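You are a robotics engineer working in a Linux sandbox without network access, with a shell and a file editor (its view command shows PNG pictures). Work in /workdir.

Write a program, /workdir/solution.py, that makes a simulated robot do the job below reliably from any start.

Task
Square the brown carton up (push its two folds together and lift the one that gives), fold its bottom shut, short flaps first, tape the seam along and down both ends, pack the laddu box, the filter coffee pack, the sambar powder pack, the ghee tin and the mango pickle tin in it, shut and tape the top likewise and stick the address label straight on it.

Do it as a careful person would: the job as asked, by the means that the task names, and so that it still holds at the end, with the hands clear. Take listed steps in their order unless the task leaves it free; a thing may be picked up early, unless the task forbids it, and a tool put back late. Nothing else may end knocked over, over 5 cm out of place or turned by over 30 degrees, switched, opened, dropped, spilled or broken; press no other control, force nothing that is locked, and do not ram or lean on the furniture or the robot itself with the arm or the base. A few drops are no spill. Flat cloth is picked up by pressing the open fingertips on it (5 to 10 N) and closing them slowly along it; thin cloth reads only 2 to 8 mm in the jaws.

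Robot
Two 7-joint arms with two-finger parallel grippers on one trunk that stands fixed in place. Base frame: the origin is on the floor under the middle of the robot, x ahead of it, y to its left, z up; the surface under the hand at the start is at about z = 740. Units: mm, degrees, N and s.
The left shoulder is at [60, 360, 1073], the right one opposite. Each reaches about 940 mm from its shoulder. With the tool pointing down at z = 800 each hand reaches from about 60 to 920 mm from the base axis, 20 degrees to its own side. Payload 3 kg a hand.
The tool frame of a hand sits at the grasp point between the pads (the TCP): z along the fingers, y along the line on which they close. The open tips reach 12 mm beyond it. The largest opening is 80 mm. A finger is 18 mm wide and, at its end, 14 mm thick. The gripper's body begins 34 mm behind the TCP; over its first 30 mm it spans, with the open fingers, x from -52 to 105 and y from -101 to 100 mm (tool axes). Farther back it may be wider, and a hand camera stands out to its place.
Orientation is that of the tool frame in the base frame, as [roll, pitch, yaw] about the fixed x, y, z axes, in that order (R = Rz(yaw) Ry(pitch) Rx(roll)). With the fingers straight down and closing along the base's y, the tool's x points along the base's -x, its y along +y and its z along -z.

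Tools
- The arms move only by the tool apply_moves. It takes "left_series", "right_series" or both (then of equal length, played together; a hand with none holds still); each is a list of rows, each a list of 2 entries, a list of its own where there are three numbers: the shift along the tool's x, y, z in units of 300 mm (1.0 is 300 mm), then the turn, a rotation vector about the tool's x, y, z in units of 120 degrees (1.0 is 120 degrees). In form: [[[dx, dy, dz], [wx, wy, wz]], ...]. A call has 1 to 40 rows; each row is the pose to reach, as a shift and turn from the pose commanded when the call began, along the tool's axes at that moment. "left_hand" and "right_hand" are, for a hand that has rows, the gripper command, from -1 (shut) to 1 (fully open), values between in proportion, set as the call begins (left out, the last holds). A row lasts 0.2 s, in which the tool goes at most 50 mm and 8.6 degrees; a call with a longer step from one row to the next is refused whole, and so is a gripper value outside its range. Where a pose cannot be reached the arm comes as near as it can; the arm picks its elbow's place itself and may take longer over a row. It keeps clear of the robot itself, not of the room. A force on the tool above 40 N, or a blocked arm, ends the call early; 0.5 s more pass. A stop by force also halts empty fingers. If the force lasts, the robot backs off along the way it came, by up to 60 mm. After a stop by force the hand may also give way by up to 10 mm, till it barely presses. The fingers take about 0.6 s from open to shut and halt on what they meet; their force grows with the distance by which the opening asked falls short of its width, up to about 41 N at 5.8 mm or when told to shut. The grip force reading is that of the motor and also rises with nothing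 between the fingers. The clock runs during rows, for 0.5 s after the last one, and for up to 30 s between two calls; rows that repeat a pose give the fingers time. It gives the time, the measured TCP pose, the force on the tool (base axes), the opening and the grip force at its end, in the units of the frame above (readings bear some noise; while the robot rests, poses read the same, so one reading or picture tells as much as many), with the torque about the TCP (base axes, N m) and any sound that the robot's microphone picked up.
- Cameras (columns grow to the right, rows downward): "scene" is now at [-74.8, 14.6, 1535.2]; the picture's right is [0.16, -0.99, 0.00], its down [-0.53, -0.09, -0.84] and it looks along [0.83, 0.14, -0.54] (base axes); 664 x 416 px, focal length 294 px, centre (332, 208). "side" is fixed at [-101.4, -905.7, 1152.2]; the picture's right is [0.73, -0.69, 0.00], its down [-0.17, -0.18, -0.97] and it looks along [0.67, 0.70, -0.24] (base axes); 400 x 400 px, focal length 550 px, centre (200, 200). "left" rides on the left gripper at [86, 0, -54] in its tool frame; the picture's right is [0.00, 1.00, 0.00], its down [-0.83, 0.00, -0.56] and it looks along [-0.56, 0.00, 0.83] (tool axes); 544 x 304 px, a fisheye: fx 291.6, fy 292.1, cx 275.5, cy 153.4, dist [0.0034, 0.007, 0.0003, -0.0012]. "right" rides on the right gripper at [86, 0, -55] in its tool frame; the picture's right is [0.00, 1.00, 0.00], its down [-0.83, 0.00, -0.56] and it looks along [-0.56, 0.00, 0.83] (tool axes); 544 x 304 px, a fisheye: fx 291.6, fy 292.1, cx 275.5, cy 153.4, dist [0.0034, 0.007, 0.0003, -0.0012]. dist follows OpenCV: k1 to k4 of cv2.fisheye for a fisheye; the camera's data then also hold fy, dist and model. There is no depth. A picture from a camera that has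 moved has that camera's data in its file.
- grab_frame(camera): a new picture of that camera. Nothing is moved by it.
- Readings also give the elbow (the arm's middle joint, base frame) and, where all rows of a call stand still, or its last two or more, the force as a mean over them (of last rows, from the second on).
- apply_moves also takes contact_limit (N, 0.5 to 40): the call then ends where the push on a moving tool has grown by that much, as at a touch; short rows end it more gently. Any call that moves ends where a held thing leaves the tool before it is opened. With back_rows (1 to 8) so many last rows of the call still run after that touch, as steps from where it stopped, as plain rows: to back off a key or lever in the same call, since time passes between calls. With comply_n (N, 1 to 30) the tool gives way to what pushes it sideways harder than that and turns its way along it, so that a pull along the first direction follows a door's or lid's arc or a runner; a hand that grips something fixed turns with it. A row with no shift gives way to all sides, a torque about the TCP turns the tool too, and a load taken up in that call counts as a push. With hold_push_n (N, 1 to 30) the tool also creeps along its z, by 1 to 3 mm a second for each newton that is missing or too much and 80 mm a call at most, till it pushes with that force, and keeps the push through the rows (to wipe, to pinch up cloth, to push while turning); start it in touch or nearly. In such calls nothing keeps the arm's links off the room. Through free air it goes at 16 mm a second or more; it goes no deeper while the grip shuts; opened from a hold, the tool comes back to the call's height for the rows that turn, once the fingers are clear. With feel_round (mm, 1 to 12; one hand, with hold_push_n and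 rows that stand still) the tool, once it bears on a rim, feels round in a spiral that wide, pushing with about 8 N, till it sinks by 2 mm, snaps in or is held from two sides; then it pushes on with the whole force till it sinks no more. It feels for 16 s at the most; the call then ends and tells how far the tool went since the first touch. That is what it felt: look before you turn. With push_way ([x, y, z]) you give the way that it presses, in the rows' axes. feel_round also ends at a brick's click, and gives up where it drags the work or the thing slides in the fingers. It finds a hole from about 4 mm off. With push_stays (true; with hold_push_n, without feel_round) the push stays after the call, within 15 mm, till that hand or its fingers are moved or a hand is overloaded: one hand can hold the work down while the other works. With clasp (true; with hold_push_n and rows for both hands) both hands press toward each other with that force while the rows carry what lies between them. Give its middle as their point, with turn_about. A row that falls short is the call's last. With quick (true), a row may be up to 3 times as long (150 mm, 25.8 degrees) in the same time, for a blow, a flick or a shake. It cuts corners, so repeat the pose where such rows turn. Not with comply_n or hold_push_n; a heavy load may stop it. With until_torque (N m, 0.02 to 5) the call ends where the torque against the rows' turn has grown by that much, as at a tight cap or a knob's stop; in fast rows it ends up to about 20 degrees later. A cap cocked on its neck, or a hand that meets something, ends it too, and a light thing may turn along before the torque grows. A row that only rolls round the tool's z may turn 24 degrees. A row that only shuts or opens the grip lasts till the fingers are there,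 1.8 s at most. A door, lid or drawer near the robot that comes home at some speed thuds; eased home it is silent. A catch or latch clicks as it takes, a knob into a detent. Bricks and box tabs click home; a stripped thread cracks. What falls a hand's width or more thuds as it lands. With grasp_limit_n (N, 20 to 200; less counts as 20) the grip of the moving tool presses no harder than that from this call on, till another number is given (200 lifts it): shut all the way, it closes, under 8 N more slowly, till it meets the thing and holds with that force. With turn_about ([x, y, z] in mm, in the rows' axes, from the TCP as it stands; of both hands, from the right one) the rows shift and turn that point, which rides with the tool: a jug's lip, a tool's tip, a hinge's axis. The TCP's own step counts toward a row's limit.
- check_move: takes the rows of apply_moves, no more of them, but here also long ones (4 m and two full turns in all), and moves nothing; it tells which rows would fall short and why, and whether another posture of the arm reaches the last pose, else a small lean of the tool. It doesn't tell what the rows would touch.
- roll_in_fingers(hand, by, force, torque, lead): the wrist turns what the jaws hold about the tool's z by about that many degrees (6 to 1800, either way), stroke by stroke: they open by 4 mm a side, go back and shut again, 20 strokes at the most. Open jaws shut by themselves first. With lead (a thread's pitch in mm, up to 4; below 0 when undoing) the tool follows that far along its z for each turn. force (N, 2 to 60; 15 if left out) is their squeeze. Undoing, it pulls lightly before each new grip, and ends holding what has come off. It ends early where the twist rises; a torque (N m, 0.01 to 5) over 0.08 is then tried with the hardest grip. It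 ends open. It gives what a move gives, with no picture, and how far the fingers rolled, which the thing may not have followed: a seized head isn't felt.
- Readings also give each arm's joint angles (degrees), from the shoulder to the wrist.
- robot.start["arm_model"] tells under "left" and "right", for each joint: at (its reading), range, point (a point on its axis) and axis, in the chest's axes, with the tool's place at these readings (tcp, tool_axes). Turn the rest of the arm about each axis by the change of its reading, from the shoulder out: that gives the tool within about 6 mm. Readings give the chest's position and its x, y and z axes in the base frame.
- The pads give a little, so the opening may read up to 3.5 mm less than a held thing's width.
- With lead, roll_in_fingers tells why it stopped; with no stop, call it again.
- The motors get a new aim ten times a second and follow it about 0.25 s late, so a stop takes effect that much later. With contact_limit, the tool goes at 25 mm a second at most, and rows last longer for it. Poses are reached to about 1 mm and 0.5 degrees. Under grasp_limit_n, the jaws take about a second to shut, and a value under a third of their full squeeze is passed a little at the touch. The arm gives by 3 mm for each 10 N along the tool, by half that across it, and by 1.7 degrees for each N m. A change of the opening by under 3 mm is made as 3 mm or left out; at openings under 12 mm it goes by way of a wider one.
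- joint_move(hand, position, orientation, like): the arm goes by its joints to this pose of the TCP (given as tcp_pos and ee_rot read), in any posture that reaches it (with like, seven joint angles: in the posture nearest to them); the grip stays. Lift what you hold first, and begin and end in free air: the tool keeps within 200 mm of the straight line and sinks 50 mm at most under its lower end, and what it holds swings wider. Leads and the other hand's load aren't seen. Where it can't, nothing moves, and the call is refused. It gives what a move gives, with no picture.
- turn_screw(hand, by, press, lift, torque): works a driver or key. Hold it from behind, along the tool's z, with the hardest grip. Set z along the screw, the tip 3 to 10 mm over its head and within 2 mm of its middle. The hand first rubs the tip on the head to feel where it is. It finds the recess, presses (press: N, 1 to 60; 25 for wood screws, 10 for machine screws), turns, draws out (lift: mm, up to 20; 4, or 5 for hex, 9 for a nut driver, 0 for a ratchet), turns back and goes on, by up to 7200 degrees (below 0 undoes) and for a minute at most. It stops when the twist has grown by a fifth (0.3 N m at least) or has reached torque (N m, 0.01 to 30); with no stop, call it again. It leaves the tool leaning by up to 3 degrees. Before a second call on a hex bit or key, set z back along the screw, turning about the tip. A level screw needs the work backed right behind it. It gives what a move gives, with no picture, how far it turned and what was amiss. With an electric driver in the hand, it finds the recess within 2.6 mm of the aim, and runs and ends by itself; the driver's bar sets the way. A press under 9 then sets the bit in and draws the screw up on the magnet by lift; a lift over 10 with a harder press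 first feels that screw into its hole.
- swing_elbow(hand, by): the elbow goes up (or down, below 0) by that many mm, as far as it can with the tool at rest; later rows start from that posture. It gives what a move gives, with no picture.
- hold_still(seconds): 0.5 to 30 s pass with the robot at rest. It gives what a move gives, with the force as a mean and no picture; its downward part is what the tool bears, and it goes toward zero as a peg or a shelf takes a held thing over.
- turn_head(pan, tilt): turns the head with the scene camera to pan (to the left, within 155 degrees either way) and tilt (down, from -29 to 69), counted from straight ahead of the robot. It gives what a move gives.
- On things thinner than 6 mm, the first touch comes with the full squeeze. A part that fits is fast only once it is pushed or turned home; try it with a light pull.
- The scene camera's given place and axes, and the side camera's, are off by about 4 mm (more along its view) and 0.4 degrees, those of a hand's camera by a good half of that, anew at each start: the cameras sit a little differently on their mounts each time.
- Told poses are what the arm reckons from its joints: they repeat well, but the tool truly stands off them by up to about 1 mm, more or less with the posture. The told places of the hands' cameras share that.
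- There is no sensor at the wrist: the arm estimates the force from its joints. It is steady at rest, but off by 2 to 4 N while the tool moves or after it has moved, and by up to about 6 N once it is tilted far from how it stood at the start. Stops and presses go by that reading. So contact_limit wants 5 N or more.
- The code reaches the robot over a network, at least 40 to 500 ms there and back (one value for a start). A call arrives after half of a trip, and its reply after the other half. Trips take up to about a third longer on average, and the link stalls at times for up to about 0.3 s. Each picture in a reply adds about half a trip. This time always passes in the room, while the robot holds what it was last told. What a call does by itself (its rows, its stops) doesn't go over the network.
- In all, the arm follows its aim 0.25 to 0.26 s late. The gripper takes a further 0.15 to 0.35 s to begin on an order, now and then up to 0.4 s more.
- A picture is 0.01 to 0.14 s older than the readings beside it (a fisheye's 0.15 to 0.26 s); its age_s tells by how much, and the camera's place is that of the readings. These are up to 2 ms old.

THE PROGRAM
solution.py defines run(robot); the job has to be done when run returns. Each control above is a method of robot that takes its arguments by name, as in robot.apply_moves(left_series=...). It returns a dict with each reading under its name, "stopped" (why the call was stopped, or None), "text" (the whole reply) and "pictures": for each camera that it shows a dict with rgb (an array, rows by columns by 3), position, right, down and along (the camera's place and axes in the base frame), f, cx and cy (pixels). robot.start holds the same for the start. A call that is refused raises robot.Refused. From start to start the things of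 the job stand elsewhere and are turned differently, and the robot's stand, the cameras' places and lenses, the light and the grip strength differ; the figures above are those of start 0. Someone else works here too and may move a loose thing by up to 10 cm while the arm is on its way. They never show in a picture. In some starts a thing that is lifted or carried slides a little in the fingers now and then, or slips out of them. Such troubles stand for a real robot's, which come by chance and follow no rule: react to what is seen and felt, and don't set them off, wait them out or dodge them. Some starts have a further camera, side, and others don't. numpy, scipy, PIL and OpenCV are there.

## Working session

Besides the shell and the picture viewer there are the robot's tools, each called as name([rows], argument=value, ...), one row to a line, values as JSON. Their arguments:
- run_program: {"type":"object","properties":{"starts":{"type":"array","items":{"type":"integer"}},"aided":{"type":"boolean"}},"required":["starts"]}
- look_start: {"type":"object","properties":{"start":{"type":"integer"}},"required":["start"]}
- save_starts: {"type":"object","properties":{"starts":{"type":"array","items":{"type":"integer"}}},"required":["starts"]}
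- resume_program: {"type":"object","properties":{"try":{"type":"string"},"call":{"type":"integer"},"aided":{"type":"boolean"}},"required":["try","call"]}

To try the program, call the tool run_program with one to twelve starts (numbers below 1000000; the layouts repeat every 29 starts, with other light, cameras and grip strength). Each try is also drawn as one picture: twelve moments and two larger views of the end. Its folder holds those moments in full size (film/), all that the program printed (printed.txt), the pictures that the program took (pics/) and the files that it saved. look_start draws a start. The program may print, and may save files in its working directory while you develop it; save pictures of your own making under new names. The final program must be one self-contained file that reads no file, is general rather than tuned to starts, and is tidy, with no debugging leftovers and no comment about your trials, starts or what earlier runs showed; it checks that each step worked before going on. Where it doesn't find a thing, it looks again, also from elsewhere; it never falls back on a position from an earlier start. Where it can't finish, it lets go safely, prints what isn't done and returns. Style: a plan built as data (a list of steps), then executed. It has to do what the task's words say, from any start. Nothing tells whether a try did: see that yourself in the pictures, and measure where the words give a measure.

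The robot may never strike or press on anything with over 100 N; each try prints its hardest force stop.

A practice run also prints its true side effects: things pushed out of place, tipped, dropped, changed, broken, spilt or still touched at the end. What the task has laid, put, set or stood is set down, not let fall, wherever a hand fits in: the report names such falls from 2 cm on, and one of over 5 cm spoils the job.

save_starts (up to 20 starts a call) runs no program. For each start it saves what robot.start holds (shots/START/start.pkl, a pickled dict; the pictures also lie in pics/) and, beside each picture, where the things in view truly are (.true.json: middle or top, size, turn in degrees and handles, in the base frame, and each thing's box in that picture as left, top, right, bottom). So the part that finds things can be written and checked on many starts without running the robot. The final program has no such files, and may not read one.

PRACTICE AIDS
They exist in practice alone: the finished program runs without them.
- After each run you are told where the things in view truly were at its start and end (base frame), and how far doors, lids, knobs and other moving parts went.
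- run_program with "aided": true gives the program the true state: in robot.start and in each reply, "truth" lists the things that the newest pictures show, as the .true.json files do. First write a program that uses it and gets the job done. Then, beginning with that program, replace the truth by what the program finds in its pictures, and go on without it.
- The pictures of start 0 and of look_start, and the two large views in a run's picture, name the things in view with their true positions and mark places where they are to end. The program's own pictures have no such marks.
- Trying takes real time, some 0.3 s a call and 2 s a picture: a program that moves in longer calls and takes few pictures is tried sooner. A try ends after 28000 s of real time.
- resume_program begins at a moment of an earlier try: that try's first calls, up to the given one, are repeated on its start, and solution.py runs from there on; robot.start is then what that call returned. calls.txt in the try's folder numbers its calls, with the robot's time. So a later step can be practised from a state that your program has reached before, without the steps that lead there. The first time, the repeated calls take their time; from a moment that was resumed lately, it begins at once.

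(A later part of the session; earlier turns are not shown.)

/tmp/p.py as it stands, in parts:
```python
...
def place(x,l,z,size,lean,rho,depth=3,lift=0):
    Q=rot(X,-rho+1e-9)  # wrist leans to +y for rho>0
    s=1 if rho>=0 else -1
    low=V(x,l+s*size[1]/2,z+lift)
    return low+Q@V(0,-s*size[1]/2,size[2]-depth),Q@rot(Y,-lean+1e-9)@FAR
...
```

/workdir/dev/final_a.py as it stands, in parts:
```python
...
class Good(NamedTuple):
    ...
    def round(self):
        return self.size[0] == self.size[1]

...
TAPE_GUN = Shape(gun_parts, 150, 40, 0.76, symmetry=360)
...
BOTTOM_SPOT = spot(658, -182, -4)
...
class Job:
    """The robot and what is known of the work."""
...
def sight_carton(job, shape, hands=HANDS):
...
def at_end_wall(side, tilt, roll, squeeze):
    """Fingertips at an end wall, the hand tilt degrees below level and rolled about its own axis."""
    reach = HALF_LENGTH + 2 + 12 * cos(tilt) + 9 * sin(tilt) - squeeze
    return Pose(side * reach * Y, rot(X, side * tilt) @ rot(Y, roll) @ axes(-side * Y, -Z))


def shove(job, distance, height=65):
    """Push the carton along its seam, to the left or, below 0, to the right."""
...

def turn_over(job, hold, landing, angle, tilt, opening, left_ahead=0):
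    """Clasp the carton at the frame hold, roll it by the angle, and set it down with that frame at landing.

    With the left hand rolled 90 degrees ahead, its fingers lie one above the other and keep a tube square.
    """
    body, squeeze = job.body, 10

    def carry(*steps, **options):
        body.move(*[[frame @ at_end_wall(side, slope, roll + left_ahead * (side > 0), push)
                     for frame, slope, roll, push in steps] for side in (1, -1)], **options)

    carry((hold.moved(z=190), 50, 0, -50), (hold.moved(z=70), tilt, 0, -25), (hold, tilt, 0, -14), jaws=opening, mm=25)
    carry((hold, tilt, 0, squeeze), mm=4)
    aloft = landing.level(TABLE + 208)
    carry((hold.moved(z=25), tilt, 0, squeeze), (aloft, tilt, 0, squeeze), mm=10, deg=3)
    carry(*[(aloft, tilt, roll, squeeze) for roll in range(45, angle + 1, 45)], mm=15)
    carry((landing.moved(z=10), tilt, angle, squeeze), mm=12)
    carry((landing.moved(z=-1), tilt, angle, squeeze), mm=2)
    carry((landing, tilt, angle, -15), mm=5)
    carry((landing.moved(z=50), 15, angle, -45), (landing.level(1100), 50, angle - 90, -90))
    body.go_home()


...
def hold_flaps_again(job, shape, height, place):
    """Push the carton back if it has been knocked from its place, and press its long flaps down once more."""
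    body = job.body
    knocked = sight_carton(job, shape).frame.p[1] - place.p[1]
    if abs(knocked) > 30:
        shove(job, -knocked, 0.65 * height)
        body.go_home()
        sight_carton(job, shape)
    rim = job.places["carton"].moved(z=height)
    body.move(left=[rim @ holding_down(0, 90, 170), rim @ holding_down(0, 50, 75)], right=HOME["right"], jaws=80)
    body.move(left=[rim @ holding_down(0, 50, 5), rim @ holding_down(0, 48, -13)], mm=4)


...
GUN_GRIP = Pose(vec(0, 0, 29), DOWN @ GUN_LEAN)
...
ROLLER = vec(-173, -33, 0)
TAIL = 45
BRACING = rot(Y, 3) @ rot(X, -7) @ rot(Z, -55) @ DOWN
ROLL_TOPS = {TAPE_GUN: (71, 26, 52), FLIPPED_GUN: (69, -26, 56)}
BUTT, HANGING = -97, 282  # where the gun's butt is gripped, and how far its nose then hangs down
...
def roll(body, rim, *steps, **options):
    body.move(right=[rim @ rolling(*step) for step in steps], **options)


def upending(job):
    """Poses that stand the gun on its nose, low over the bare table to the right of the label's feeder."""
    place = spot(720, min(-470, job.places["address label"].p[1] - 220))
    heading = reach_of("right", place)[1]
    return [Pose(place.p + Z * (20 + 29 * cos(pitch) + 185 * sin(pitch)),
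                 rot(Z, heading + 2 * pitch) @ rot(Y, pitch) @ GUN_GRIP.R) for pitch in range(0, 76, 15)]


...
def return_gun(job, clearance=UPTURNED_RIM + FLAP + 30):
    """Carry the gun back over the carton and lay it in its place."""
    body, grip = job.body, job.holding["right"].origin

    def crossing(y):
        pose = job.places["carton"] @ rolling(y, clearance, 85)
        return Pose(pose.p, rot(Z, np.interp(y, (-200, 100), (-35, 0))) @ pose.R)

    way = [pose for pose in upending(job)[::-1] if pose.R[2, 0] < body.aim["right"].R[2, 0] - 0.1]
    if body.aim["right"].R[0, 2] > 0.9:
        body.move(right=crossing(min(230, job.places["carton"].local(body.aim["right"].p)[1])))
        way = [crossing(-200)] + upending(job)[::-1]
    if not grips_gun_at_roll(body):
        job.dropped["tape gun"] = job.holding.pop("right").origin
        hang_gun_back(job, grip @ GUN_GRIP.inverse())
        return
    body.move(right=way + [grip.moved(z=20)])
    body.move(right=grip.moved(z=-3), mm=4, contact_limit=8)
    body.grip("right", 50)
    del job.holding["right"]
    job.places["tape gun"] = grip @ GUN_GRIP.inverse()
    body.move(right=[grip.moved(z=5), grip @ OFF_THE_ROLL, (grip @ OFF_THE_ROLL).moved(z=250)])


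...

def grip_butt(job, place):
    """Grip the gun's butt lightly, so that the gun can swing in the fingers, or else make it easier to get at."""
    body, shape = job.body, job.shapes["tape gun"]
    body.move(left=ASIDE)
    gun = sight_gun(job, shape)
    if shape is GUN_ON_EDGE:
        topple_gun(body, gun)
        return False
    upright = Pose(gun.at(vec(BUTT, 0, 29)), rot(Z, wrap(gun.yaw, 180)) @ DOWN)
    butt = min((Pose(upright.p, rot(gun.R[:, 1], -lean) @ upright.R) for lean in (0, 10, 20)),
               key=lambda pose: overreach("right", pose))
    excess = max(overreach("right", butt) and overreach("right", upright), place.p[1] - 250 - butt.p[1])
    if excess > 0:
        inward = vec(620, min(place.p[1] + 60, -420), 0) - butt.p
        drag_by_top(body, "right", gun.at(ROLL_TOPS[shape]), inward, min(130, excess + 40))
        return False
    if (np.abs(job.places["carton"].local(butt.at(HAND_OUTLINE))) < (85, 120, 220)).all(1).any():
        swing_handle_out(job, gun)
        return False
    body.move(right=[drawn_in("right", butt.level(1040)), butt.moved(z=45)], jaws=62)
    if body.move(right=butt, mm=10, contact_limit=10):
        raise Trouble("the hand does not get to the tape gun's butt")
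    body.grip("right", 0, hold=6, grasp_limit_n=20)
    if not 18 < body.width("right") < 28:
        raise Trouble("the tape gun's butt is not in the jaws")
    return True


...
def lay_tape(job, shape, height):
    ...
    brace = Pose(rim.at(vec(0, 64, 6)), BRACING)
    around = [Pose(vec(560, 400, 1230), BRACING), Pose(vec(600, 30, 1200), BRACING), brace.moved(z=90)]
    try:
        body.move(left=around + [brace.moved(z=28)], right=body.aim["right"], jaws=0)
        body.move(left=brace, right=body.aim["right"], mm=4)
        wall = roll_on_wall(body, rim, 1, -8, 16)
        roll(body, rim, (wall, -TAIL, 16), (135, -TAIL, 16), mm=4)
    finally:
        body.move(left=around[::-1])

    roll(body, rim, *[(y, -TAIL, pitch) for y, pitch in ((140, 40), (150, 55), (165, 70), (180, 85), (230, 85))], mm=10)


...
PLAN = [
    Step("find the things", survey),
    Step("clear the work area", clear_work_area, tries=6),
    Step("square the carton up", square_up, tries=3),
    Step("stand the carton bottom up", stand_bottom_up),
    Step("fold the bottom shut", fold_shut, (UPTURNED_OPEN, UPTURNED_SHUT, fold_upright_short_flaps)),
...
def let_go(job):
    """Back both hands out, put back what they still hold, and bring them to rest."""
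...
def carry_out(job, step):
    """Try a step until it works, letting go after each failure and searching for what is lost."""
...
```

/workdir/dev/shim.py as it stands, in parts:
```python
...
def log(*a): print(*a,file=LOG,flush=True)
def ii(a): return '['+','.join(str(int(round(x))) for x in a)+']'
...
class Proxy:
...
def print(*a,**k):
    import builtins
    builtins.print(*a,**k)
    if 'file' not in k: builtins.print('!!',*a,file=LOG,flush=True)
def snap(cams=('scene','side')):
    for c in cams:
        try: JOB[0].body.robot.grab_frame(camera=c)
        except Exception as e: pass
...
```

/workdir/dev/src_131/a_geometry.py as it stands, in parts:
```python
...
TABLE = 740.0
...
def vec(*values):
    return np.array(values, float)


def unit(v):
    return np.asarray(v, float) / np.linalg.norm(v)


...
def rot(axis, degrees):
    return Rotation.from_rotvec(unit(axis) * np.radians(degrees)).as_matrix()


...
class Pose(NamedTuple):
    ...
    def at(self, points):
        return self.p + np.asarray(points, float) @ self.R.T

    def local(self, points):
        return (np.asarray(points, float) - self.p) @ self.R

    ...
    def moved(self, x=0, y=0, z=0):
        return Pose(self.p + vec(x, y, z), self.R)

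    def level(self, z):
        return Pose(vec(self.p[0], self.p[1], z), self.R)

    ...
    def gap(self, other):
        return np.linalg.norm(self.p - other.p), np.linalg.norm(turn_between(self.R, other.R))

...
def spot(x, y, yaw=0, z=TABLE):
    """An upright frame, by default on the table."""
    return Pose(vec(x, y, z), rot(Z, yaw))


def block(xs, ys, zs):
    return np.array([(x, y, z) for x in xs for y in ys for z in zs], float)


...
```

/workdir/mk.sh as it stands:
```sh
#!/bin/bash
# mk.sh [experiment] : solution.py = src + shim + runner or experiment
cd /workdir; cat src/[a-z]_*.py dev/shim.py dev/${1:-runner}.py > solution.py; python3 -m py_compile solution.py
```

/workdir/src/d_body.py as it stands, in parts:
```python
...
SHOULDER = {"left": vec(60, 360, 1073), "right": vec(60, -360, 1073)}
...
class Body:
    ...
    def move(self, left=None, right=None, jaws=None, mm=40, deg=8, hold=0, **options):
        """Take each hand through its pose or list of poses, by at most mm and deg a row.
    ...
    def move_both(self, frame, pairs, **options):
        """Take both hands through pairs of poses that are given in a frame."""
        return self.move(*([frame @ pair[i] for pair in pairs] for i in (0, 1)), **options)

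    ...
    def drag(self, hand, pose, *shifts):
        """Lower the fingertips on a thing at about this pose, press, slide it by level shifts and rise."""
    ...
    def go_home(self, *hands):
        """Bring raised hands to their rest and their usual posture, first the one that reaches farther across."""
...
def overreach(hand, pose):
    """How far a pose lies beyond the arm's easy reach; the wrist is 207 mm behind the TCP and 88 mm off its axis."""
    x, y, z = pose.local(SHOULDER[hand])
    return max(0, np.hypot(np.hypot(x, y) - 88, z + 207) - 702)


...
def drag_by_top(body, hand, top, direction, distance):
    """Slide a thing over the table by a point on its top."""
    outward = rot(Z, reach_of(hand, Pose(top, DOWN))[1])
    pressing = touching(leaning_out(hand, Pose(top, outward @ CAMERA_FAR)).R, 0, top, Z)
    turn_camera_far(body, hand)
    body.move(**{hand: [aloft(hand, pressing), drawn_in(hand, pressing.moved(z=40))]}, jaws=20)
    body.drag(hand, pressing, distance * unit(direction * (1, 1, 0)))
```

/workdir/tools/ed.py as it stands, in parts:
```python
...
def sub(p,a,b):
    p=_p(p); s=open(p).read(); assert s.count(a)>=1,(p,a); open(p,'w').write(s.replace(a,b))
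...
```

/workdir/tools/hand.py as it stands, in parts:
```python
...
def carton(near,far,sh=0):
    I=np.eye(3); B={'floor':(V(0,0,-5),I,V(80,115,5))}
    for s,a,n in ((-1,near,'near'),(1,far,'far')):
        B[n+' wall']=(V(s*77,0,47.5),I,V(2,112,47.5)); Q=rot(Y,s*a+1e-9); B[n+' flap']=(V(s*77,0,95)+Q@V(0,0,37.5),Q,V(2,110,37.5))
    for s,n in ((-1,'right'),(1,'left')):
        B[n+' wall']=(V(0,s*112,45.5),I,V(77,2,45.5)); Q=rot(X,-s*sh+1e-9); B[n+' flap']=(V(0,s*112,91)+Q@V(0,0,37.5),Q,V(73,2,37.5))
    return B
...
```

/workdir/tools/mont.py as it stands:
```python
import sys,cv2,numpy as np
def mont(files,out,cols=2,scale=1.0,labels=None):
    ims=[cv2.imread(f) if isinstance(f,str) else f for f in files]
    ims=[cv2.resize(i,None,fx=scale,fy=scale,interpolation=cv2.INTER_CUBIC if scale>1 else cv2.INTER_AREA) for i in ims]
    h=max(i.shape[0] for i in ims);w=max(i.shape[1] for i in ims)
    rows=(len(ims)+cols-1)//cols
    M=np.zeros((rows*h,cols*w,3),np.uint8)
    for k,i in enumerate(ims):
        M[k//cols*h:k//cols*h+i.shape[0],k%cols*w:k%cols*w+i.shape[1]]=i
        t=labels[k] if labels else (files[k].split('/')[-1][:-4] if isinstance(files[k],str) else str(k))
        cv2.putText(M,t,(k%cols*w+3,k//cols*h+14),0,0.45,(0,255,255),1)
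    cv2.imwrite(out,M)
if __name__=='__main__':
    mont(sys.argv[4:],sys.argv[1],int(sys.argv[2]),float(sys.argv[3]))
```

```bash
cd /workdir; for R in runs/131_* runs/123_*; do echo "-- $R"; awk '/=== stick the label/{f=1} f' $R/log.txt | grep -A7 "see LABEL" | head -8 | sed -n '1p;4,7p' | cut -c1-130; done 2>/dev/null | head -130; grep -l "stick the label on': the arm" runs/*/printed.txt
```

```text
-- runs/131_start203
   see LABEL [916,-233] -16.9  m0.97 s1.00 err[ 5.2 -2.4] 0.1 
#352 R[883,-223,838] F[-1,-3,-3] | C[770,43,792]-4  add[914,-230,824]-107 
#353 R[879,-222,837] w15.8 | C[770,43,792]-4  add[916,-231,828]-107 
#354 R[877,-221,838] w0.3 g32 | C[770,43,792]-4  add[918,-231,831]-107 
#355 R[839,-209,956] | C[770,43,792]-4  add[860,-213,916]-107t63 
-- runs/131_start205
   see LABEL [902,-282] -28.0  m0.97 s1.00 err[ 1.9 -0.5] -0.0 
#338 R[873,-267,838] | C[775,64,792]-5  add[903,-282,824]-118 
#339 R[868,-264,837] w15.9 | C[775,64,792]-5  add[909,-286,826]-119t12 
#340 R[869,-265,844] e[3,-1,7]/1 F[7,-4,8] w0.3 g38 | C[775,64,792]-5  add[898,-280,846]-118t55 
#341 R[831,-244,957] F[0,3,-3] | C[775,64,792]-5  add[856,-257,907]-118t63 
-- runs/131_start206
   see LABEL [896,-263] 1.8  m0.95 s1.00 err[-1.5 -1.7] -0.2 
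#346 R[862,-264,838] | C[755,-87,792]-5  add[898,-261,823]-88 
#347 R[856,-264,837] w16.1 | C[755,-87,792]-5  add[903,-261,826]-88t10 
#348 R[858,-264,844] e[3,0,7]/1 F[8,-2,6] w0.3 g42 | C[755,-87,792]-5  add[889,-261,847]-88t57 
#349 R[814,-265,956] | C[755,-87,792]-5  add[842,-263,906]-88t63 
-- runs/131_start207
   see LABEL [963,-313] -27.4  m0.97 s1.00 err[ 0.8 -2.1] 0.6 
#393 R[933,-298,838] | C[759,72,792]-4  add[965,-312,824]-118 
#394 R[928,-295,837] w16.0 | C[759,72,792]-4  add[966,-313,827]-118 
#395 R[927,-295,838] w0.4 g22 | C[759,72,792]-4  add[967,-312,831]-118 
#396 R[891,-276,957] | C[759,72,792]-4  add[912,-284,915]-118t63 
-- runs/131_start208
   see LABEL [911,-191] -17.2  m0.96 s1.00 err[-2.8 -0.8] -0.2 
#530 R[879,-181,838] | C[765,90,792]-6 lw=88 add[915,-192,822]-107 
#531 R[873,-180,837] w16.0 | C[765,90,792]-6 lw=88 add[917,-192,826]-107t2 
#532 R[873,-180,841] e[1,-2,4]/1 F[4,-2,6] w0.4 g37 | C[765,90,792]-6 lw=88 add[915,-192,831]-107t26 
#533 R[834,-167,957] | C[765,90,792]-6 lw=88 add[858,-173,911]-107t63 
-- runs/131_start209
   see LABEL [959,-298] -13.8  m0.96 s1.00 err[-0.5  0.4] 0.2 
#338 R[926,-290,838] | C[763,-34,792]-4  add[961,-300,823]-104 
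#339 R[920,-289,837] w16.0 | C[763,-34,792]-4  add[963,-300,827]-104 
#340 R[920,-290,840] e[1,-1,3]/1 F[5,-2,3] w0.4 g31 | C[763,-34,792]-4  add[950,-297,846]-104t55 
#341 R[880,-279,957] | C[763,-34,792]-4  add[904,-285,912]-104t63 
-- runs/131_start210
   see LABEL [896,-246] -4.3  m0.96 s1.00 err[-1.5 -0.5] -0.3 
#341 R[862,-244,838] | C[752,-41,792]-1  add[899,-247,823]-94 
#342 R[856,-243,837] w16.1 | C[752,-41,792]-1  add[903,-247,826]-94t12 
#343 R[858,-244,841] e[3,-1,4]/1 F[6,-2,2] w0.3 g21 | C[752,-41,792]-1  add[885,-246,848]-94t61 
#344 R[815,-241,956] | C[752,-41,792]-1  add[841,-242,910]-94t63 
-- runs/131_start213
   see LABEL [910,-266] -16.9  m0.97 s1.00 err[-3.3 -1.9] -0.9 
#346 R[878,-256,838] | C[755,18,792]1  add[915,-266,822]-106 
#347 R[873,-254,837] w15.9 | C[755,18,792]1  add[920,-268,824]-107t10 
#348 R[875,-255,844] e[4,-1,8]/2 F[9,-4,11] w0.9 g35 | C[755,18,792]1  add[911,-265,844]-107t50 
#349 R[833,-242,956] | C[755,18,792]1  add[862,-250,903]-107t63 
-- runs/131_start215
   see LABEL [890,-284] -5.2  m0.94 s1.00 err[-1.4  0.5] -0.2 
#453 R[856,-281,838] | C[755,-76,792]-3  add[893,-285,823]-95 
#454 R[850,-281,838] w16.0 | C[755,-76,792]-3  add[894,-285,826]-95 
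#455 R[850,-280,839] F[1,1,4] w0.3 g24 | C[755,-76,792]-3  add[888,-284,837]-95t42 
#456 R[809,-277,957] | C[755,-76,792]-3  add[833,-280,913]-95t63 
-- runs/131_start216
   see LABEL [915,-453] -12.7  m0.96 s1.00 err[ 2.2 -3. ] 0.3 
#427 R[882,-446,838] F[-2,2,-5] | C[757,-141,792]-4  add[916,-451,824]-103 
#428 R[877,-444,838] w16.0 | C[757,-141,792]-4  add[918,-451,827]-103 
#429 R[876,-444,839] w0.3 g42 | C[757,-141,792]-4  add[919,-451,831]-103t6 
#430 R[836,-436,957] F[-2,2,-6] | C[757,-141,792]-4  add[859,-438,914]-103t63 
-- runs/123_start116
-- runs/123_start119
-- runs/123_start121
-- runs/123_start122
-- runs/123_start129
-- runs/123_start130
runs/079_start38/printed.txt
runs/079_start62/printed.txt
runs/114_start129/printed.txt
runs/132_start1376/printed.txt
```

```bash
cd /workdir; cat runs/114_start129/printed.txt | cut -c1-200; awk '/=== stick the label/{f=1} f' runs/114_start129/log.txt | cut -c1-170 | head -50; cat src/c_things.py | sed -n 20,125p
```

```text
Trouble in 'clear the work area': the arm stopped: stopped in row 5 (left hand): the held thing left the tool; the commanded pose is now the measured one
Trouble in 'stick the label on': the arm stopped: stopped in row 3 (right hand): the force on the tool passed its limit at 40 N (the readings are from after the stop); the commanded pose is now the me
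=== stick the label on @445 t=945 real=1113
#446 L[639,-8,1032] R[640,-266,1033] | C[755,-141,792]-6 lw=88 
   see UPRIGHT_SHUT [676,-137] -5.3  m0.91 s1.00 err[-2.  -4.1] 0.7 
#449 L[638,-8,1032] R[638,-266,1032] | C[755,-141,792]-6 lw=88 
   see UPRIGHT_SHUT [676,-137] -5.4  m0.91 s1.00 err[-1.5 -4.4] 0.6 
#452 L[600,480,1150] | C[755,-141,792]-6  
#453 R[854,-454,951] | C[755,-141,792]-6  
   see LABEL [913,-452] -13.6  m0.94 s1.00 err[-1.  -1.7] -0.6 
#455 R[852,-438,947] w40.0 | C[755,-141,792]-6  
#456 R[852,-438,816] | C[755,-141,792]-6  
#457 R[880,-445,839] | C[755,-141,792]-6  add[916,-451,824]-103 
#458 R[875,-443,838] w15.9 | C[755,-141,792]-6  add[918,-451,827]-103 
#459 R[874,-443,840] e[4,-1,4]/1 w0.9 g1 | C[755,-141,792]-6  add[918,-452,830]-104 stopped in row 3 (right hand): the force on the tool passed its limit at 40 N (the rea
!! Trouble in 'stick the label on': the arm stopped: stopped in row 3 (right hand): the force on the tool passed its limit at 40 N (the readings are from after the stop);
#462 L[600,480,1150] w80.0 | C[755,-141,792]-6  
#463 L[600,480,1150] | C[755,-141,792]-6  
#464 R[874,-443,840] w14.8 | C[755,-141,792]-6  add[915,-451,828]-104t2 
#465 R[874,-444,1049] | C[755,-141,792]-6  add[911,-450,815]-104 
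#466 Jr [8,-4,-5,111,0,73,2] 
#467 Jl [12,5,12,101,-1,75,24] 
#468 L[638,-7,1033] R[639,-267,1032] | C[755,-141,792]-6 lw=88 
   see UPRIGHT_SHUT [677,-137] -5.4  m0.91 s1.00 err[-1.4 -4.1] 0.6 
#471 L[638,-8,1033] R[638,-266,1033] | C[755,-141,792]-6 lw=88 
   see UPRIGHT_SHUT [677,-138] -5.2  m0.91 s1.00 err[-0.9 -4.8] 0.8 
#474 L[600,479,1150] | C[755,-141,792]-6 lw=88 
#475 R[854,-453,951] | C[755,-141,792]-6  
   see LABEL [914,-450] -13.7  m0.96 s1.00 err[3.3 0.8] 0.3 
#477 R[854,-435,947] w40.0 | C[755,-141,792]-6  
#478 R[854,-435,817] | C[755,-141,792]-6 lw=88 
#479 R[882,-442,838] | C[755,-141,792]-6  add[912,-450,824]-104t9 
#480 R[876,-441,838] w15.9 | C[755,-141,792]-6  add[913,-450,828]-104t15 
#481 R[872,-439,837] w0.3 g43 | C[755,-141,792]-6  add[911,-449,832]-104t4 
#482 R[834,-430,957] | C[755,-141,792]-6  add[852,-435,919]-104t63 
#483 R[833,-430,1036] | C[755,-141,792]-6  add[851,-435,999]-104t64 
#485 R[646,-124,984] | C[755,-141,792]-6 lw=88 add[649,-104,947]-5t62 
#486 R[641,-176,876] | C[755,-141,792]-6 lw=88 add[646,-136,867]-5t19 
#487 L[651,-78,899] w29.0 | C[755,-141,792]-6 lw=88 
#488 L[649,-90,860] e[0,0,5]/0 F[0,-1,7] | C[755,-141,792]-6 lw=88 
#489 R[641,-175,877] w10.4 | C[755,-141,792]-6 lw=88 add[646,-139,865]-5t22 
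#490 R[639,-205,875] | C[755,-141,792]-6 lw=88 add[646,-145,845]-5 
#491 R[633,-264,995] | C[755,-141,792]-6 lw=88 
#492 L[655,-32,1034] | C[755,-141,792]-6 lw=88 
#493 Jl [20,4,3,101,0,74,23] 
#494 Jr [8,-4,-5,111,0,72,3] 
#495 L[639,-8,1034] R[640,-267,1033] | C[755,-141,792]-6 lw=88 
   see UPRIGHT_SHUT [679,-138] -5.2  m0.70 s1.00 err[ 1.5 -4.9] 0.8 
   label [-31.9 -12.8   0. ] -89.7341107866007 0.97741795
=== press the label down @497 t=1044 real=1245
#498 L[642,-9,1032] R[641,-267,1033] | C[755,-141,792]-6 lw=88 
   see UPRIGHT_SHUT [677,-137] -5.2  m0.70 s1.00 err[-1.1 -4.3] 0.8 
    @property
    def round(self):
        return self.size[0] == self.size[1]

    @property
    def shape(self):
        length, width, height = self.size
        solid = (drum(0, 0, width / 2, (0, height)) if self.round
                 else block((-length / 2, length / 2), (-width / 2, width / 2), (0, height)))
        return Shape(lambda: [(self.colour, solid)], length / 2 + 20, height, 0.6, symmetry=15 if self.round else 180)


GOODS = (
    Good("laddu box", (110, 55, 35), Colour((-32, -7), 0.15, 0.8), (6, -43, 0), 20, 20, 6),
    Good("filter coffee pack", (90, 50, 36), Colour((115, 170), 0.09, 0.8), (6, 38, 0), 20, -16, 8),
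    Good("sambar powder pack", (85, 50, 30), Colour((7, 26), 0.2, 0.8), (6, 38, 36), 17, -12, 2),
    Good("ghee tin", (54, 54, 40), Colour((35, 58), 0.2, 1.0), (-24, -43, 35), 5, 8, 2),
    Good("mango pickle tin", (54, 54, 40), Colour((-8, 9), 0.15, 1.0), (34, -43, 35), 25, 10, 4),
)


def flat_parts():
    return [(CARD, block((-125.5, 125.5), (-185, 185), (0, 9)))]


def tube_parts(skew):
    """The squared carton on its side, its top skew mm to the left of its bottom."""
    return [(CARD, np.vstack([block((-125.5, 125.5), (-113, 113), (0,)),
                              block((-125.5, 125.5), (skew - 113, skew + 113), (156,))]))]


def carton_parts(rim, near=None, far=None, right=None, left=None):
    """The standing carton, shut or with its upper flaps leaning outward by these angles."""
    if near is None:
        return [(CARD, block((-79, 79), (-114, 114), (0, rim + 2)))]
    solids = [block((-79, 79), (-114, 114), (0, rim))] * (rim == UPRIGHT_RIM)
    for side, long, short in ((-1, near, right), (1, far, left)):
        solids += [vec(side * HALF_WIDTH, 0, 0) + block((-2, 2), (-112, 112), (0, rim)),
                   vec(0, side * HALF_LENGTH, 0) + block((-77, 77), (-2, 2), (0, rim - 4)),
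                   vec(side * HALF_WIDTH, 0, rim) + block((-2, 2), (-110, 110), (0, FLAP)) @ rot(Y, side * long).T,
                   vec(0, side * HALF_LENGTH, rim - 4) + block((-73, 73), (-2, 2), (0, FLAP)) @ rot(X, -side * short).T]
    return [(CARD, solid) for solid in solids]


def gun_parts():
    """The tape gun on its side: handle, roll and hub, about the place where it is gripped."""
    return [(RED, block((-117.5, 12), (-12, 12), (12, 46))),
            (ROLL, drum(71, 26, 55.5, (5.5, 52.5))),
            (RED, drum(71, 26, 36, (52,)))]


def flipped_gun_parts():
    """The tape gun on its other side: its grey plate hides all but the handle and a segment of the roll."""
    roll = drum(69, -26, 55.5, (50,))
    return [(RED, block((-117.5, -9), (-12, 12), (10, 34))), (ROLL, roll[roll[:, 1] < -39])]


def gun_on_edge_parts(pitch):
    """The tape gun standing on its roll, its nose pitch degrees below level."""
    turn = rot(Y, np.clip(pitch, -35, 41)) @ rot(X, -90)
    stance = Pose(vec(71, 0, 55.5) - turn @ vec(71, 26, 29), turn)
    parts = gun_parts()[:2] + [(ROLL, np.vstack([drum(178, -33, 13, (5, 53)), drum(71, 26, 13, (5, 53))]))]
    return [(colour, stance.at(solid)) for colour, solid in parts]


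def label_shape(height):
    return Shape(lambda: [(PAPER, block((-57, 57), (-38, 38), (height,)))], 70, height, 0.4)


FLAT = Shape(flat_parts, 230, 9, 0.68)
TUBE = Shape(tube_parts, 200, 156, 0.7, joints=(0,))
UPTURNED_OPEN = Shape(lambda: carton_parts(UPTURNED_RIM, 0, 0, 0, 0), 220, UPTURNED_RIM + FLAP, 0.55)
UPTURNED_HALF_SHUT = Shape(lambda: carton_parts(UPTURNED_RIM, 0, 0, -90, -90), 220, UPTURNED_RIM, 0.5)
UPTURNED_SHUT = Shape(lambda: carton_parts(UPTURNED_RIM), 200, UPTURNED_RIM, 0.6)
UPRIGHT_OPEN = Shape(lambda: carton_parts(UPRIGHT_RIM, 0, 0, 0, 0), 200, UPRIGHT_RIM + FLAP, 0.55)
UPRIGHT_SPREAD = Shape(lambda *flaps: carton_parts(UPRIGHT_RIM, *flaps), 220, UPRIGHT_RIM + 40, 0.45, (50,) * 4)
UPRIGHT_SHUT = Shape(lambda: carton_parts(UPRIGHT_RIM), 180, UPRIGHT_RIM, 0.6)
TAPE_GUN = Shape(gun_parts, 150, 40, 0.76, symmetry=360)
FLIPPED_GUN = Shape(flipped_gun_parts, 150, 40, 0.6, symmetry=360)
GUN_ON_EDGE = Shape(gun_on_edge_parts, 150, 40, 0.7, joints=(-5,), symmetry=360)
LABEL = label_shape(FEEDER_HEIGHT)
STUCK_LABEL = label_shape(UPRIGHT_RIM + 2)
```

```bash
cd /workdir; cp -r src dev/src_132; cat tools/ed.py; cat > /tmp/e.py <<'E'
exec(open('/workdir/tools/ed.py').read())
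sub('f_carton','''def turn_over(job,''','''def straighten(job, place, height):
    """Clasp the carton at its end walls and bring it to a place."""
    body, frame = job.body, job.places["carton"]

    def clasping(squeeze, lift=0):
        return [at_end_wall(side, 45, 0, squeeze).moved(z=height + lift) for side in (1, -1)]

    body.move_both(frame, [clasping(-45, 150), clasping(-25)], jaws=60)
    body.move_both(frame, [clasping(8), clasping(8, 6)], mm=4)
    body.move_both(place, [clasping(8, 6)], mm=8, deg=2)
    body.move_both(place, [clasping(8), clasping(-25)], mm=4)
    body.move_both(place, [clasping(-45, 200)])
    job.places["carton"] = place
    body.go_home()


def turn_over(job,''')
sub('g_flaps','''    """Push the carton back if it has been knocked from its place, and press its long flaps down once more."""
    body = job.body
    knocked = sight_carton(job, shape).frame.p[1] - place.p[1]
    if abs(knocked) > 30:
        shove(job, -knocked, 0.65 * height)
        body.go_home()
        sight_carton(job, shape)
''','''    """Put the carton back if it has been knocked from its place, and press its long flaps down once more."""
    body = job.body
    distance, angle = sight_carton(job, shape).frame.gap(place)
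    if distance > 30 or angle > 7:
        straighten(job, place, 0.65 * height)
        sight_carton(job, shape)
''')
sub('h_tape','''    if body.aim["right"].R[0, 2] > 0.9:
''','''    if job.places["carton"].R[:, 0] @ body.aim["right"].R[:, 2] > 0.9:
''')
sub('h_tape','''def grip_butt(job, place):''','''def draw_gun(job, gun, way):
    """Slide the gun by its roll, bearing as far to the right as its nose needs to pass the carton."""
    nose = gun.at(block((195,), (-45, 45), (0,)))
    for bearing in range(0, 61, 15):
        shift = rot(Z, bearing) @ way
        passing = np.vstack([nose + share * shift for share in (0.5, 0.75, 1)])
        if not (np.abs(job.places["carton"].local(passing)) < (95, 130, 1)).all(1).any():
            break
    drag_by_top(job.body, "right", gun.at(ROLL_TOPS[job.shapes["tape gun"]]), shift, np.linalg.norm(shift))


def grip_butt(job, place):''')
sub('h_tape','''        inward = vec(620, min(place.p[1] + 60, -420), 0) - butt.p
        drag_by_top(body, "right", gun.at(ROLL_TOPS[shape]), inward, min(130, excess + 40))
''','''        inward = spot(620, min(place.p[1] + 60, -420)).p - butt.level(TABLE).p
        draw_gun(job, gun, min(130, excess + 40) * unit(inward))
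''')
sub('h_tape','''        body.move(left=around[::-1])

    roll(body, rim, *[(y, -TAIL, pitch) for y, pitch in ((140, 40), (150, 55), (165, 70), (180, 85), (230, 85))], mm=10)
''','''        body.move(left=around[::-1])
        roll(body, rim, *CUTTING, mm=10)
''')
sub('h_tape','''TAIL = 45
''','''TAIL = 45
CUTTING = [(y, -TAIL, pitch) for y, pitch in ((140, 40), (150, 55), (165, 70), (180, 85), (230, 85))]
''')
E
python3 /tmp/e.py; grep -n "drag_by_top" src/*.py; grep -n "def spot" -A4 src/a_geometry.py; python3 - <<'E'
exec(open('/workdir/tools/off.py').read())
class J: places={'address label':spot(912,-229)}
for y in (-229,-450):
  J.places['address label']=spot(912,y)
  print([round(float(BOTTOM_SPOT.R[:,0]@p.R[:,2]),2) for p in upending(J)],[round(float(p.R[0,2]),2) for p in upending(J)])
E
```

```text
import glob
def _p(p): return '/workdir/'+p if '/' in p else glob.glob(f'/workdir/src/{p}*')[0]
def sub(p,a,b):
    p=_p(p); s=open(p).read(); assert s.count(a)>=1,(p,a); open(p,'w').write(s.replace(a,b))
def between(p,a,b,new):
    p=_p(p); s=open(p).read(); i=s.index(a); j=s.index(b,i) if b else len(s); open(p,'w').write(s[:i]+new+s[j:])
src/d_body.py:177:def drag_by_top(body, hand, top, direction, distance):
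src/h_tape.py:162:    drag_by_top(job.body, "right", gun.at(ROLL_TOPS[job.shapes["tape gun"]]), shift, np.linalg.norm(shift))
src/i_goods.py:96:            drag_by_top(body, hand, top, SHOULDER[hand] - top, overreach(hand, pose) + 25)
102:def spot(x, y, yaw=0, z=TABLE):
103-    """An upright frame, by default on the table."""
104-    return Pose(vec(x, y, z), rot(Z, yaw))
105-
106-
[0.32, 0.06, -0.12, -0.04, 0.28, 0.68] [0.31, 0.06, -0.13, -0.07, 0.23, 0.64]
[0.3, 0.06, -0.16, -0.16, 0.1, 0.52] [0.29, 0.06, -0.16, -0.19, 0.06, 0.48]
```

```bash
cd /workdir; cat > /tmp/e.py <<'E'
exec(open('/workdir/tools/ed.py').read())
sub('d_body','def drag_by_top(body, hand, top, direction, distance):','def drag_by_top(body, hand, top, shift):')
sub('d_body','body.drag(hand, pressing, distance * unit(direction * (1, 1, 0)))','body.drag(hand, pressing, shift)')
sub('h_tape','shift, np.linalg.norm(shift))','shift)')
sub('i_goods','drag_by_top(body, hand, top, SHOULDER[hand] - top, overreach(hand, pose) + 25)','drag_by_top(body, hand, top, (overreach(hand, pose) + 25) * unit((SHOULDER[hand] - top) * (1, 1, 0)))')
E
python3 /tmp/e.py; cat src/i_goods.py; cat > dev/exp1421.py <<'E'
def run(robot):
    job=Job(Proxy(robot)); JOB[0]=job; body=job.body
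    home=spot(746,-544,11)
    job.places.update({'carton':spot(640,-165,-10),'address label':spot(912,-229,-17),'tape gun':home}); job.shapes.update({'tape gun':TAPE_GUN})
    job.dropped['tape gun']=home@GUN_GRIP
    let_go(job); ok=carry_out(job,PLAN[5]._replace(tries=3)); g=job.places['tape gun']; log('   RESULT',ok,ii([*home.local(g.p)[:2],g.yaw-home.yaw])); snap()
E
echo '{}' > dev/cfg.json; ./mk.sh exp1421
```

```text
# --------------------------------------------------------------------- goods

OVER_PARKING = Pose(vec(650, 230, 1080), rot(Y, -20) @ CAMERA_FAR)
BITE = 3
STRETCH = 14  # how far beyond its easy reach an arm still gets
LANES = ((FLAT_SPOT, 48, 225), (FLAT_SPOT, 140, 200), (WORK_SPOT, 70, 245))  # frame, half width, extent to the left


class Way(NamedTuple):
    """A way to take a thing: the hand, its lean, and its pose in the base frame."""
    hand: str
    lean: float
    pose: Pose


def grip_on(good, lean):
    """The hand's pose in the frame of a thing that it holds by its top."""
    return Pose(vec(0, 0, good.size[2] - BITE), rot(Y, -lean) @ CAMERA_FAR)


def grip_at(good, frame, hand, lean):
    """The hand's pose on a thing, turned as far as its shape or the wrist's range asks."""
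    heading = reach_of(hand, frame)[1]
    turn = 5 if good.round else max(-16, wrap(frame.yaw - heading - 55, 180) + 55)
    return spot(*frame.p[:2], heading + turn) @ grip_on(good, lean)


def way_to_take(good, frame):
    """The first way that reaches the thing: with the left hand and the lean for packing it, if that will do."""
    ways = [Way(hand, lean, grip_at(good, frame, hand, lean)) for hand in HANDS for lean in range(good.lean, 46, 5)]
    return min(ways, key=lambda way: overreach(way.hand, way.pose))


def is_in_reach(good, frame):
    return not overreach("left", grip_at(good, frame, "left", good.lean))


def is_handy(good, frame):
    """Whether the thing stands clear of the work, where the left hand can take it to pack it."""
    outline = frame.at(good.shape.parts()[0][1])
    in_the_way = any(abs(x) < half_width and y < extent
                     for lane, half_width, extent in LANES for x, y, _ in lane.local(outline))
    return not in_the_way and WORK_SPOT.local(frame.p)[1] > 270 and is_in_reach(good, frame)


def way_out(job, pose):
    """The shift to the left that takes a hand's pose clear of the carton's spread flaps."""
    floor = job.places["carton"]
    for distance in range(0, 250, 10):
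        x, y, _ = np.abs(floor.local(pose.at(HAND_OUTLINE)) + distance * Y).T
        if job.shapes["carton"] is not UPRIGHT_SPREAD or not np.any((x < 85) & (y < 165) | (x < 132) & (y < 118)):
            break
    return distance * floor.R[:, 1]


def sight_good(job, good):
    """Look at a thing from close above with the hand that can take it."""
    body = job.body
    hand = way_to_take(good, job.places[good.name]).hand
    if hand == "right":
        body.move(left=Pose(ASIDE.p, body.aim["left"].R))
    turn_camera_far(body, hand)

    def hover(frame):
        pose = grip_at(good, frame, hand, way_to_take(good, frame).lean)
        return pose.moved(*way_out(job, pose)).moved(z=120)

    body.move(**{hand: aloft(hand, hover(job.places[good.name]))}, jaws=80)
    return sight(job, good.name, good.shape, lambda frame: {hand: hover(frame)}).frame


def drag_from_carton(job, good, shift):
    """Reach under the flap with the hand's narrow side, and drag a thing out by its far edge, so that it cannot tip."""
    body, away = job.body, unit(shift)
    edge = job.places[good.name].at(good.size[2] * Z) - (good.size[1] / 2 - 2) * away
    turn = leaning_out("left", Pose(edge, job.places["carton"].R @ rot(X, -20) @ rot(Z, -90) @ DOWN)).R
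    pressing = touching(turn, 0, edge, Z)
    outside = pressing.moved(*shift).moved(z=20)
    body.move(left=[aloft("left", outside), outside], jaws=14)
    body.move(left=pressing.moved(z=20), mm=12)
    body.drag("left", pressing, shift + 25 * away)
    job.places[good.name] = job.places[good.name].moved(*shift + 20 * away)


def get_at(job, good):
    """Sight a thing, and drag it while the open hand cannot get round it."""
    body = job.body
    for _ in range(4):
        frame = sight_good(job, good)
        hand, _, pose = way_to_take(good, frame)
        top, shift = frame.at(good.size[2] * Z), way_out(job, pose)
        if shift.any():
            drag_from_carton(job, good, shift)
        elif overreach(hand, pose) > STRETCH:
            drag_by_top(body, hand, top, (overreach(hand, pose) + 25) * unit((SHOULDER[hand] - top) * (1, 1, 0)))
        elif good.name in job.missed:
            job.missed.remove(good.name)
            pressing = touching(pose.R, 0, top, Z)
            shifts = [distance * pose.R[:, 1] for distance in (28, -28, 0)]
            body.move(**{hand: pressing.moved(z=20)}, jaws=14)
            body.drag(hand, pressing, *[shift + way_out(job, pose.moved(*shift)) for shift in shifts])
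        else:
            return
    raise Trouble(f"the hand cannot get at the {good.name}")


def take(job, good):
    """Grip the thing that has just been sighted; tells the way."""
    body, frame = job.body, job.places[good.name]
    hand, _, pose = way = way_to_take(good, frame)
    job.missed.add(good.name)
    body.move(**{hand: [pose.moved(z=60), pose.moved(z=25)]}, jaws=good.size[1] + 22)
    if body.move(**{hand: pose}, mm=10, contact_limit=8):
        raise Trouble(f"the fingers do not get round the {good.name}")
    body.grip(hand, 0, hold=6, grasp_limit_n=20)
    if not -5 < body.width(hand) - good.size[1] < 2:
        raise Trouble(f"the {good.name} is not square in the jaws")
    gripped = fit([body.picture(hand)], good.shape, frame, 60, 0.5)
    note('gripped', frame.local(gripped.frame.p), round(gripped.match, 2), round(gripped.seen, 2))
    if gripped.match < 0.5 or np.linalg.norm(gripped.frame.p - frame.p) > 11:
        raise Trouble(f"the {good.name} is not gripped by its middle")
    job.missed.remove(good.name)
    job.dropped.pop(good.name, None)
    job.holding[hand] = Held(good.name, body.width(hand), pose)
    return way


def set_down(job, hand, pose):
    """Lower the held thing to a pose, or until it touches, let go and rise."""
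    body = job.body
    body.move(**{hand: [aloft(hand, pose), drawn_in(hand, pose.moved(z=130)), pose.moved(z=50)]}, mm=25)
    body.move(**{hand: pose}, mm=6, contact_limit=6)
    body.grip(hand, job.holding.pop(hand).width + 11)
    body.move(**{hand: [pose.moved(z=60), drawn_in(hand, pose.moved(z=130)), aloft(hand, pose)]}, mm=20)


def carry(job, hand, pose):
    origin = job.holding[hand].origin
    job.body.move(**{hand: [origin.moved(z=60), aloft(hand, origin)]}, mm=25)
    set_down(job, hand, pose)


def free_place(job, good):
    """The nearest bare patch of table on which the thing would be handy."""
    body, frame = job.body, job.places[good.name]
    hand, lean, _ = way_to_take(good, frame)
    turn_camera_far(body, "left")
    body.move(left=[body.aim["left"].level(1000), OVER_PARKING], jaws=80)
    view = Overhead(body.picture("left"), vec(680, 230, TABLE), 280, 4.0)
    _, saturation, value = cv2.split(cv2.medianBlur(view.hsv, 3))
    bare = (view.seen & (saturation < 0.2) & (value > 0.45) & (value < 1.5)).astype(np.uint8)
    bare |= cv2.dilate(view.outline([frame.at(good.shape.parts()[0][1])]), np.ones((7, 7))) & view.seen
    for finger_room in (64, 52):
        footprint = np.ones((round((good.size[1] + finger_room) / view.step), round((good.size[0] + 28) / view.step)))
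        points = view.points[cv2.erode(bare, footprint, borderValue=0) > 0]
        for point in sorted(points, key=lambda point: np.linalg.norm(point - frame.p)):
            place = spot(*point[:2], -12)
            if (540 < reach_of("left", place)[0] < 785 and is_handy(good, place.moved(y=-12))
                    and not overreach(hand, grip_at(good, place, hand, lean))):
                return place
    raise Trouble(f"there is no free place for the {good.name}")


def park(job, good):
    """Move a thing that is in the way, or too far off to be packed, to a handy place."""
    place = free_place(job, good)
    get_at(job, good)
    hand, lean, _ = take(job, good)
    carry(job, hand, grip_at(good, place, hand, lean))
    job.places[good.name] = place
    if hand == "right":
        job.body.go_home("right")
    get_at(job, good)


def clear_work_area(job):
    awkward = [good for good in GOODS if not is_handy(good, job.places[good.name])]
    for good in sorted(awkward, key=lambda good: way_to_take(good, job.places[good.name]).hand == "left"):
        park(job, good)
    if awkward:
        job.body.move(left=job.body.aim["left"].level(1000))
        job.body.go_home()


def lies_packed(job, good, floor):
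    """Whether the left camera sees the thing's top at its place in the carton."""
    length, width, height = good.size
    top = block(np.linspace(-0.3, 0.3, 9) * length, np.linspace(-0.3, 0.3, 9) * width, (height,)) + good.place
    colours, seen = job.body.picture("left").sample(floor.at(top)[None])
    share = good.colour._replace(saturation=0.3, white=0).share(cv2.cvtColor(colours, cv2.COLOR_RGB2HSV))
    return seen.any() and share[seen].mean() > 0.35


def fell_into_place(job, good):
    body = job.body
    floor = sight_carton(job, UPRIGHT_SPREAD).frame.moved(z=9)
    body.move(right=HOME["right"].moved(y=-80))
    turn_camera_far(body, "left")
    body.move(left=aloft("left", packing(good._replace(slant=0), floor, good.lean)), jaws=80)
    return lies_packed(job, good, floor)


def packing(good, floor, lean):
    """The hand's pose that lets the thing go at its place in the carton."""
    low_edge = vec(0, np.sign(good.slant) * good.size[1] / 2, 0)
    turn = rot(X, -good.slant)
    return floor @ Pose(vec(*good.place) + good.lift * Z + low_edge - turn @ low_edge, turn) @ grip_on(good, lean)


def is_pushed_off(job, good):
    return overreach("left", packing(good, job.places["carton"].moved(z=9), good.lean)) > STRETCH


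def pack(job, good):
    body = job.body
    if job.dropped.pop(good.name, None) and fell_into_place(job, good):
        return
    if is_pushed_off(job, good):
        draw_carton(job, WORK_SPOT.moved(y=5))
    get_at(job, good)
    if not is_in_reach(good, job.places[good.name]):
        park(job, good)
    hand, lean, _ = take(job, good)
    floor = sight_carton(job, UPRIGHT_SPREAD, ["right"]).frame.moved(z=9)
    body.move(right=HOME["right"].moved(y=-80))
    if is_pushed_off(job, good):
        raise Trouble("the carton has been pushed out of reach")
    carry(job, hand, packing(good, floor, lean))
    body.grip(hand, 80)
    if not lies_packed(job, good, floor):
        raise Trouble(f"the {good.name} is not at its place in the carton")
```

resume_program(try="132_start1421", call=118, aided=true)

```text
start 1421: the program ran to its end; ended at 779 s after 181 calls; force stops 0; side effects: none; picture: runs/133_start1421/film.png
truly, at the start (base frame, mm): brown carton middle [691.0, -83.0, 742.0], turned -103.0 degrees; laddu box middle [623.0, 234.0, 757.0], turned 3.0 degrees; brown carton inside top [648.0, -74.0, 818.0], turned -103.0 degrees; filter coffee pack middle [640.0, 134.0, 758.0], turned -11.0 degrees; sambar powder pack middle [863.0, 215.0, 755.0], turned 23.0 degrees; ghee tin middle [741.0, 135.0, 760.0], turned -68.0 degrees; mango pickle tin middle [884.0, 97.0, 760.0], turned -103.0 degrees; address label middle [912.0, -229.0, 815.0], turned -107.0 degrees; brown carton back bottom flap middle [572.0, -210.0, 751.0], turned to 0.0 degrees (shut 90.0, open 0.0); brown carton right bottom flap middle [568.0, -245.0, 744.0], turned to -0.0 degrees (shut 90.0, open 0.0); brown carton back wall middle [659.0, -230.0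, 751.0], turned to 178.0 degrees (shut 90.0, open 0.0); brown carton right wall middle [651.0, -264.0, 744.0], turned to 2.0 degrees (shut 90.0, open 0.0); brown carton front bottom flap middle [605.0, -64.0, 742.0], turned to 0.0 degrees (shut 90.0, open 0.0); brown carton left bottom flap middle [616.0, -31.0, 748.0], turned to 0.0 degrees (shut 90.0, open 0.0); brown carton back top flap middle [745.0, -249.0, 751.0], turned to 0.0 degrees (shut 90.0, open 0.0); brown carton right top flap middle [734.0, -283.0, 744.0], turned to -0.0 degrees (shut 90.0, open 0.0)
truly, at the end (base frame, mm): brown carton middle [582.0, -169.0, 866.0], turned -93.0 degrees; laddu box middle [623.0, 234.0, 757.0], turned 3.0 degrees; brown carton inside top [659.0, -174.0, 911.0], turned -93.0 degrees; filter coffee pack middle [640.0, 134.0, 758.0], turned -11.0 degrees; sambar powder pack middle [863.0, 215.0, 755.0], turned 23.0 degrees; ghee tin middle [741.0, 135.0, 760.0], turned -68.0 degrees; mango pickle tin middle [775.0, 225.0, 760.0], turned -96.0 degrees; address label middle [912.0, -229.0, 815.0], turned -107.0 degrees; brown carton right bottom flap middle [655.0, -250.0, 913.0], turned to 90.0 degrees (shut 90.0, open 0.0); brown carton front bottom flap middle [620.0, -172.0, 917.0], turned to 90.3 degrees (shut 90.0, open 0.0); brown carton right wall middle [652.0, -288.0, 866.0], turned to 88.2 degrees (shut 90.0, open 0.0); brown carton back bottom flap middle [697.0, -181.0, 917.0], turned to 90.3 degrees (shut 90.0, open 0.0); brown carton left bottom flap middle [662.0, -102.0, 913.0], turned to 90.0 degrees (shut 90.0, open 0.0); brown carton left wall middle [665.0, -64.0, 866.0], turned to 88.2 degrees (shut 90.0, open 0.0); brown carton back wall middle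 [735.0, -183.0, 866.0], turned to 91.8 degrees (shut 90.0, open 0.0); brown carton right top flap middle [652.0, -287.0, 782.0], turned to 1.2 degrees (shut 90.0, open 0.0)
truly, parts that move: brown carton back bottom flap turns from 90 (shut) to 0 (open) degrees: 0 at the start, 0 to 90.3 on the way, 90.3 at the end; brown carton right bottom flap turns from 90 (shut) to 0 (open) degrees: -0 at the start, -0 to 143.6 on the way, 90 at the end; brown carton back wall turns from 90 (shut) to 0 (open) degrees: 178 at the start, 45 to 178 on the way, 91.8 at the end; brown carton right wall turns from 90 (shut) to 0 (open) degrees: 2 at the start, 2 to 135 on the way, 88.2 at the end; brown carton front bottom flap turns from 90 (shut) to 0 (open) degrees: 0 at the start, 0 to 90.3 on the way, 90.3 at the end; brown carton left bottom flap turns from 90 (shut) to 0 (open) degrees: 0 at the start, 0 to 129.2 on the way, 90 at the end; brown carton back top flap turns from 90 (shut) to 0 (open) degrees: 0 at the start, 0 to 1.5 on the way, 1.4 at the end; brown carton right top flap turns from 90 (shut) to 0 (open) degrees: -0 at the start, -0 to 1.3 on the way, 1.2 at the end
Trouble in 'tape the bottom': the arm stopped: stopped in row 10 (right hand): the held thing left the tool; the commanded pose is now the measured one
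```

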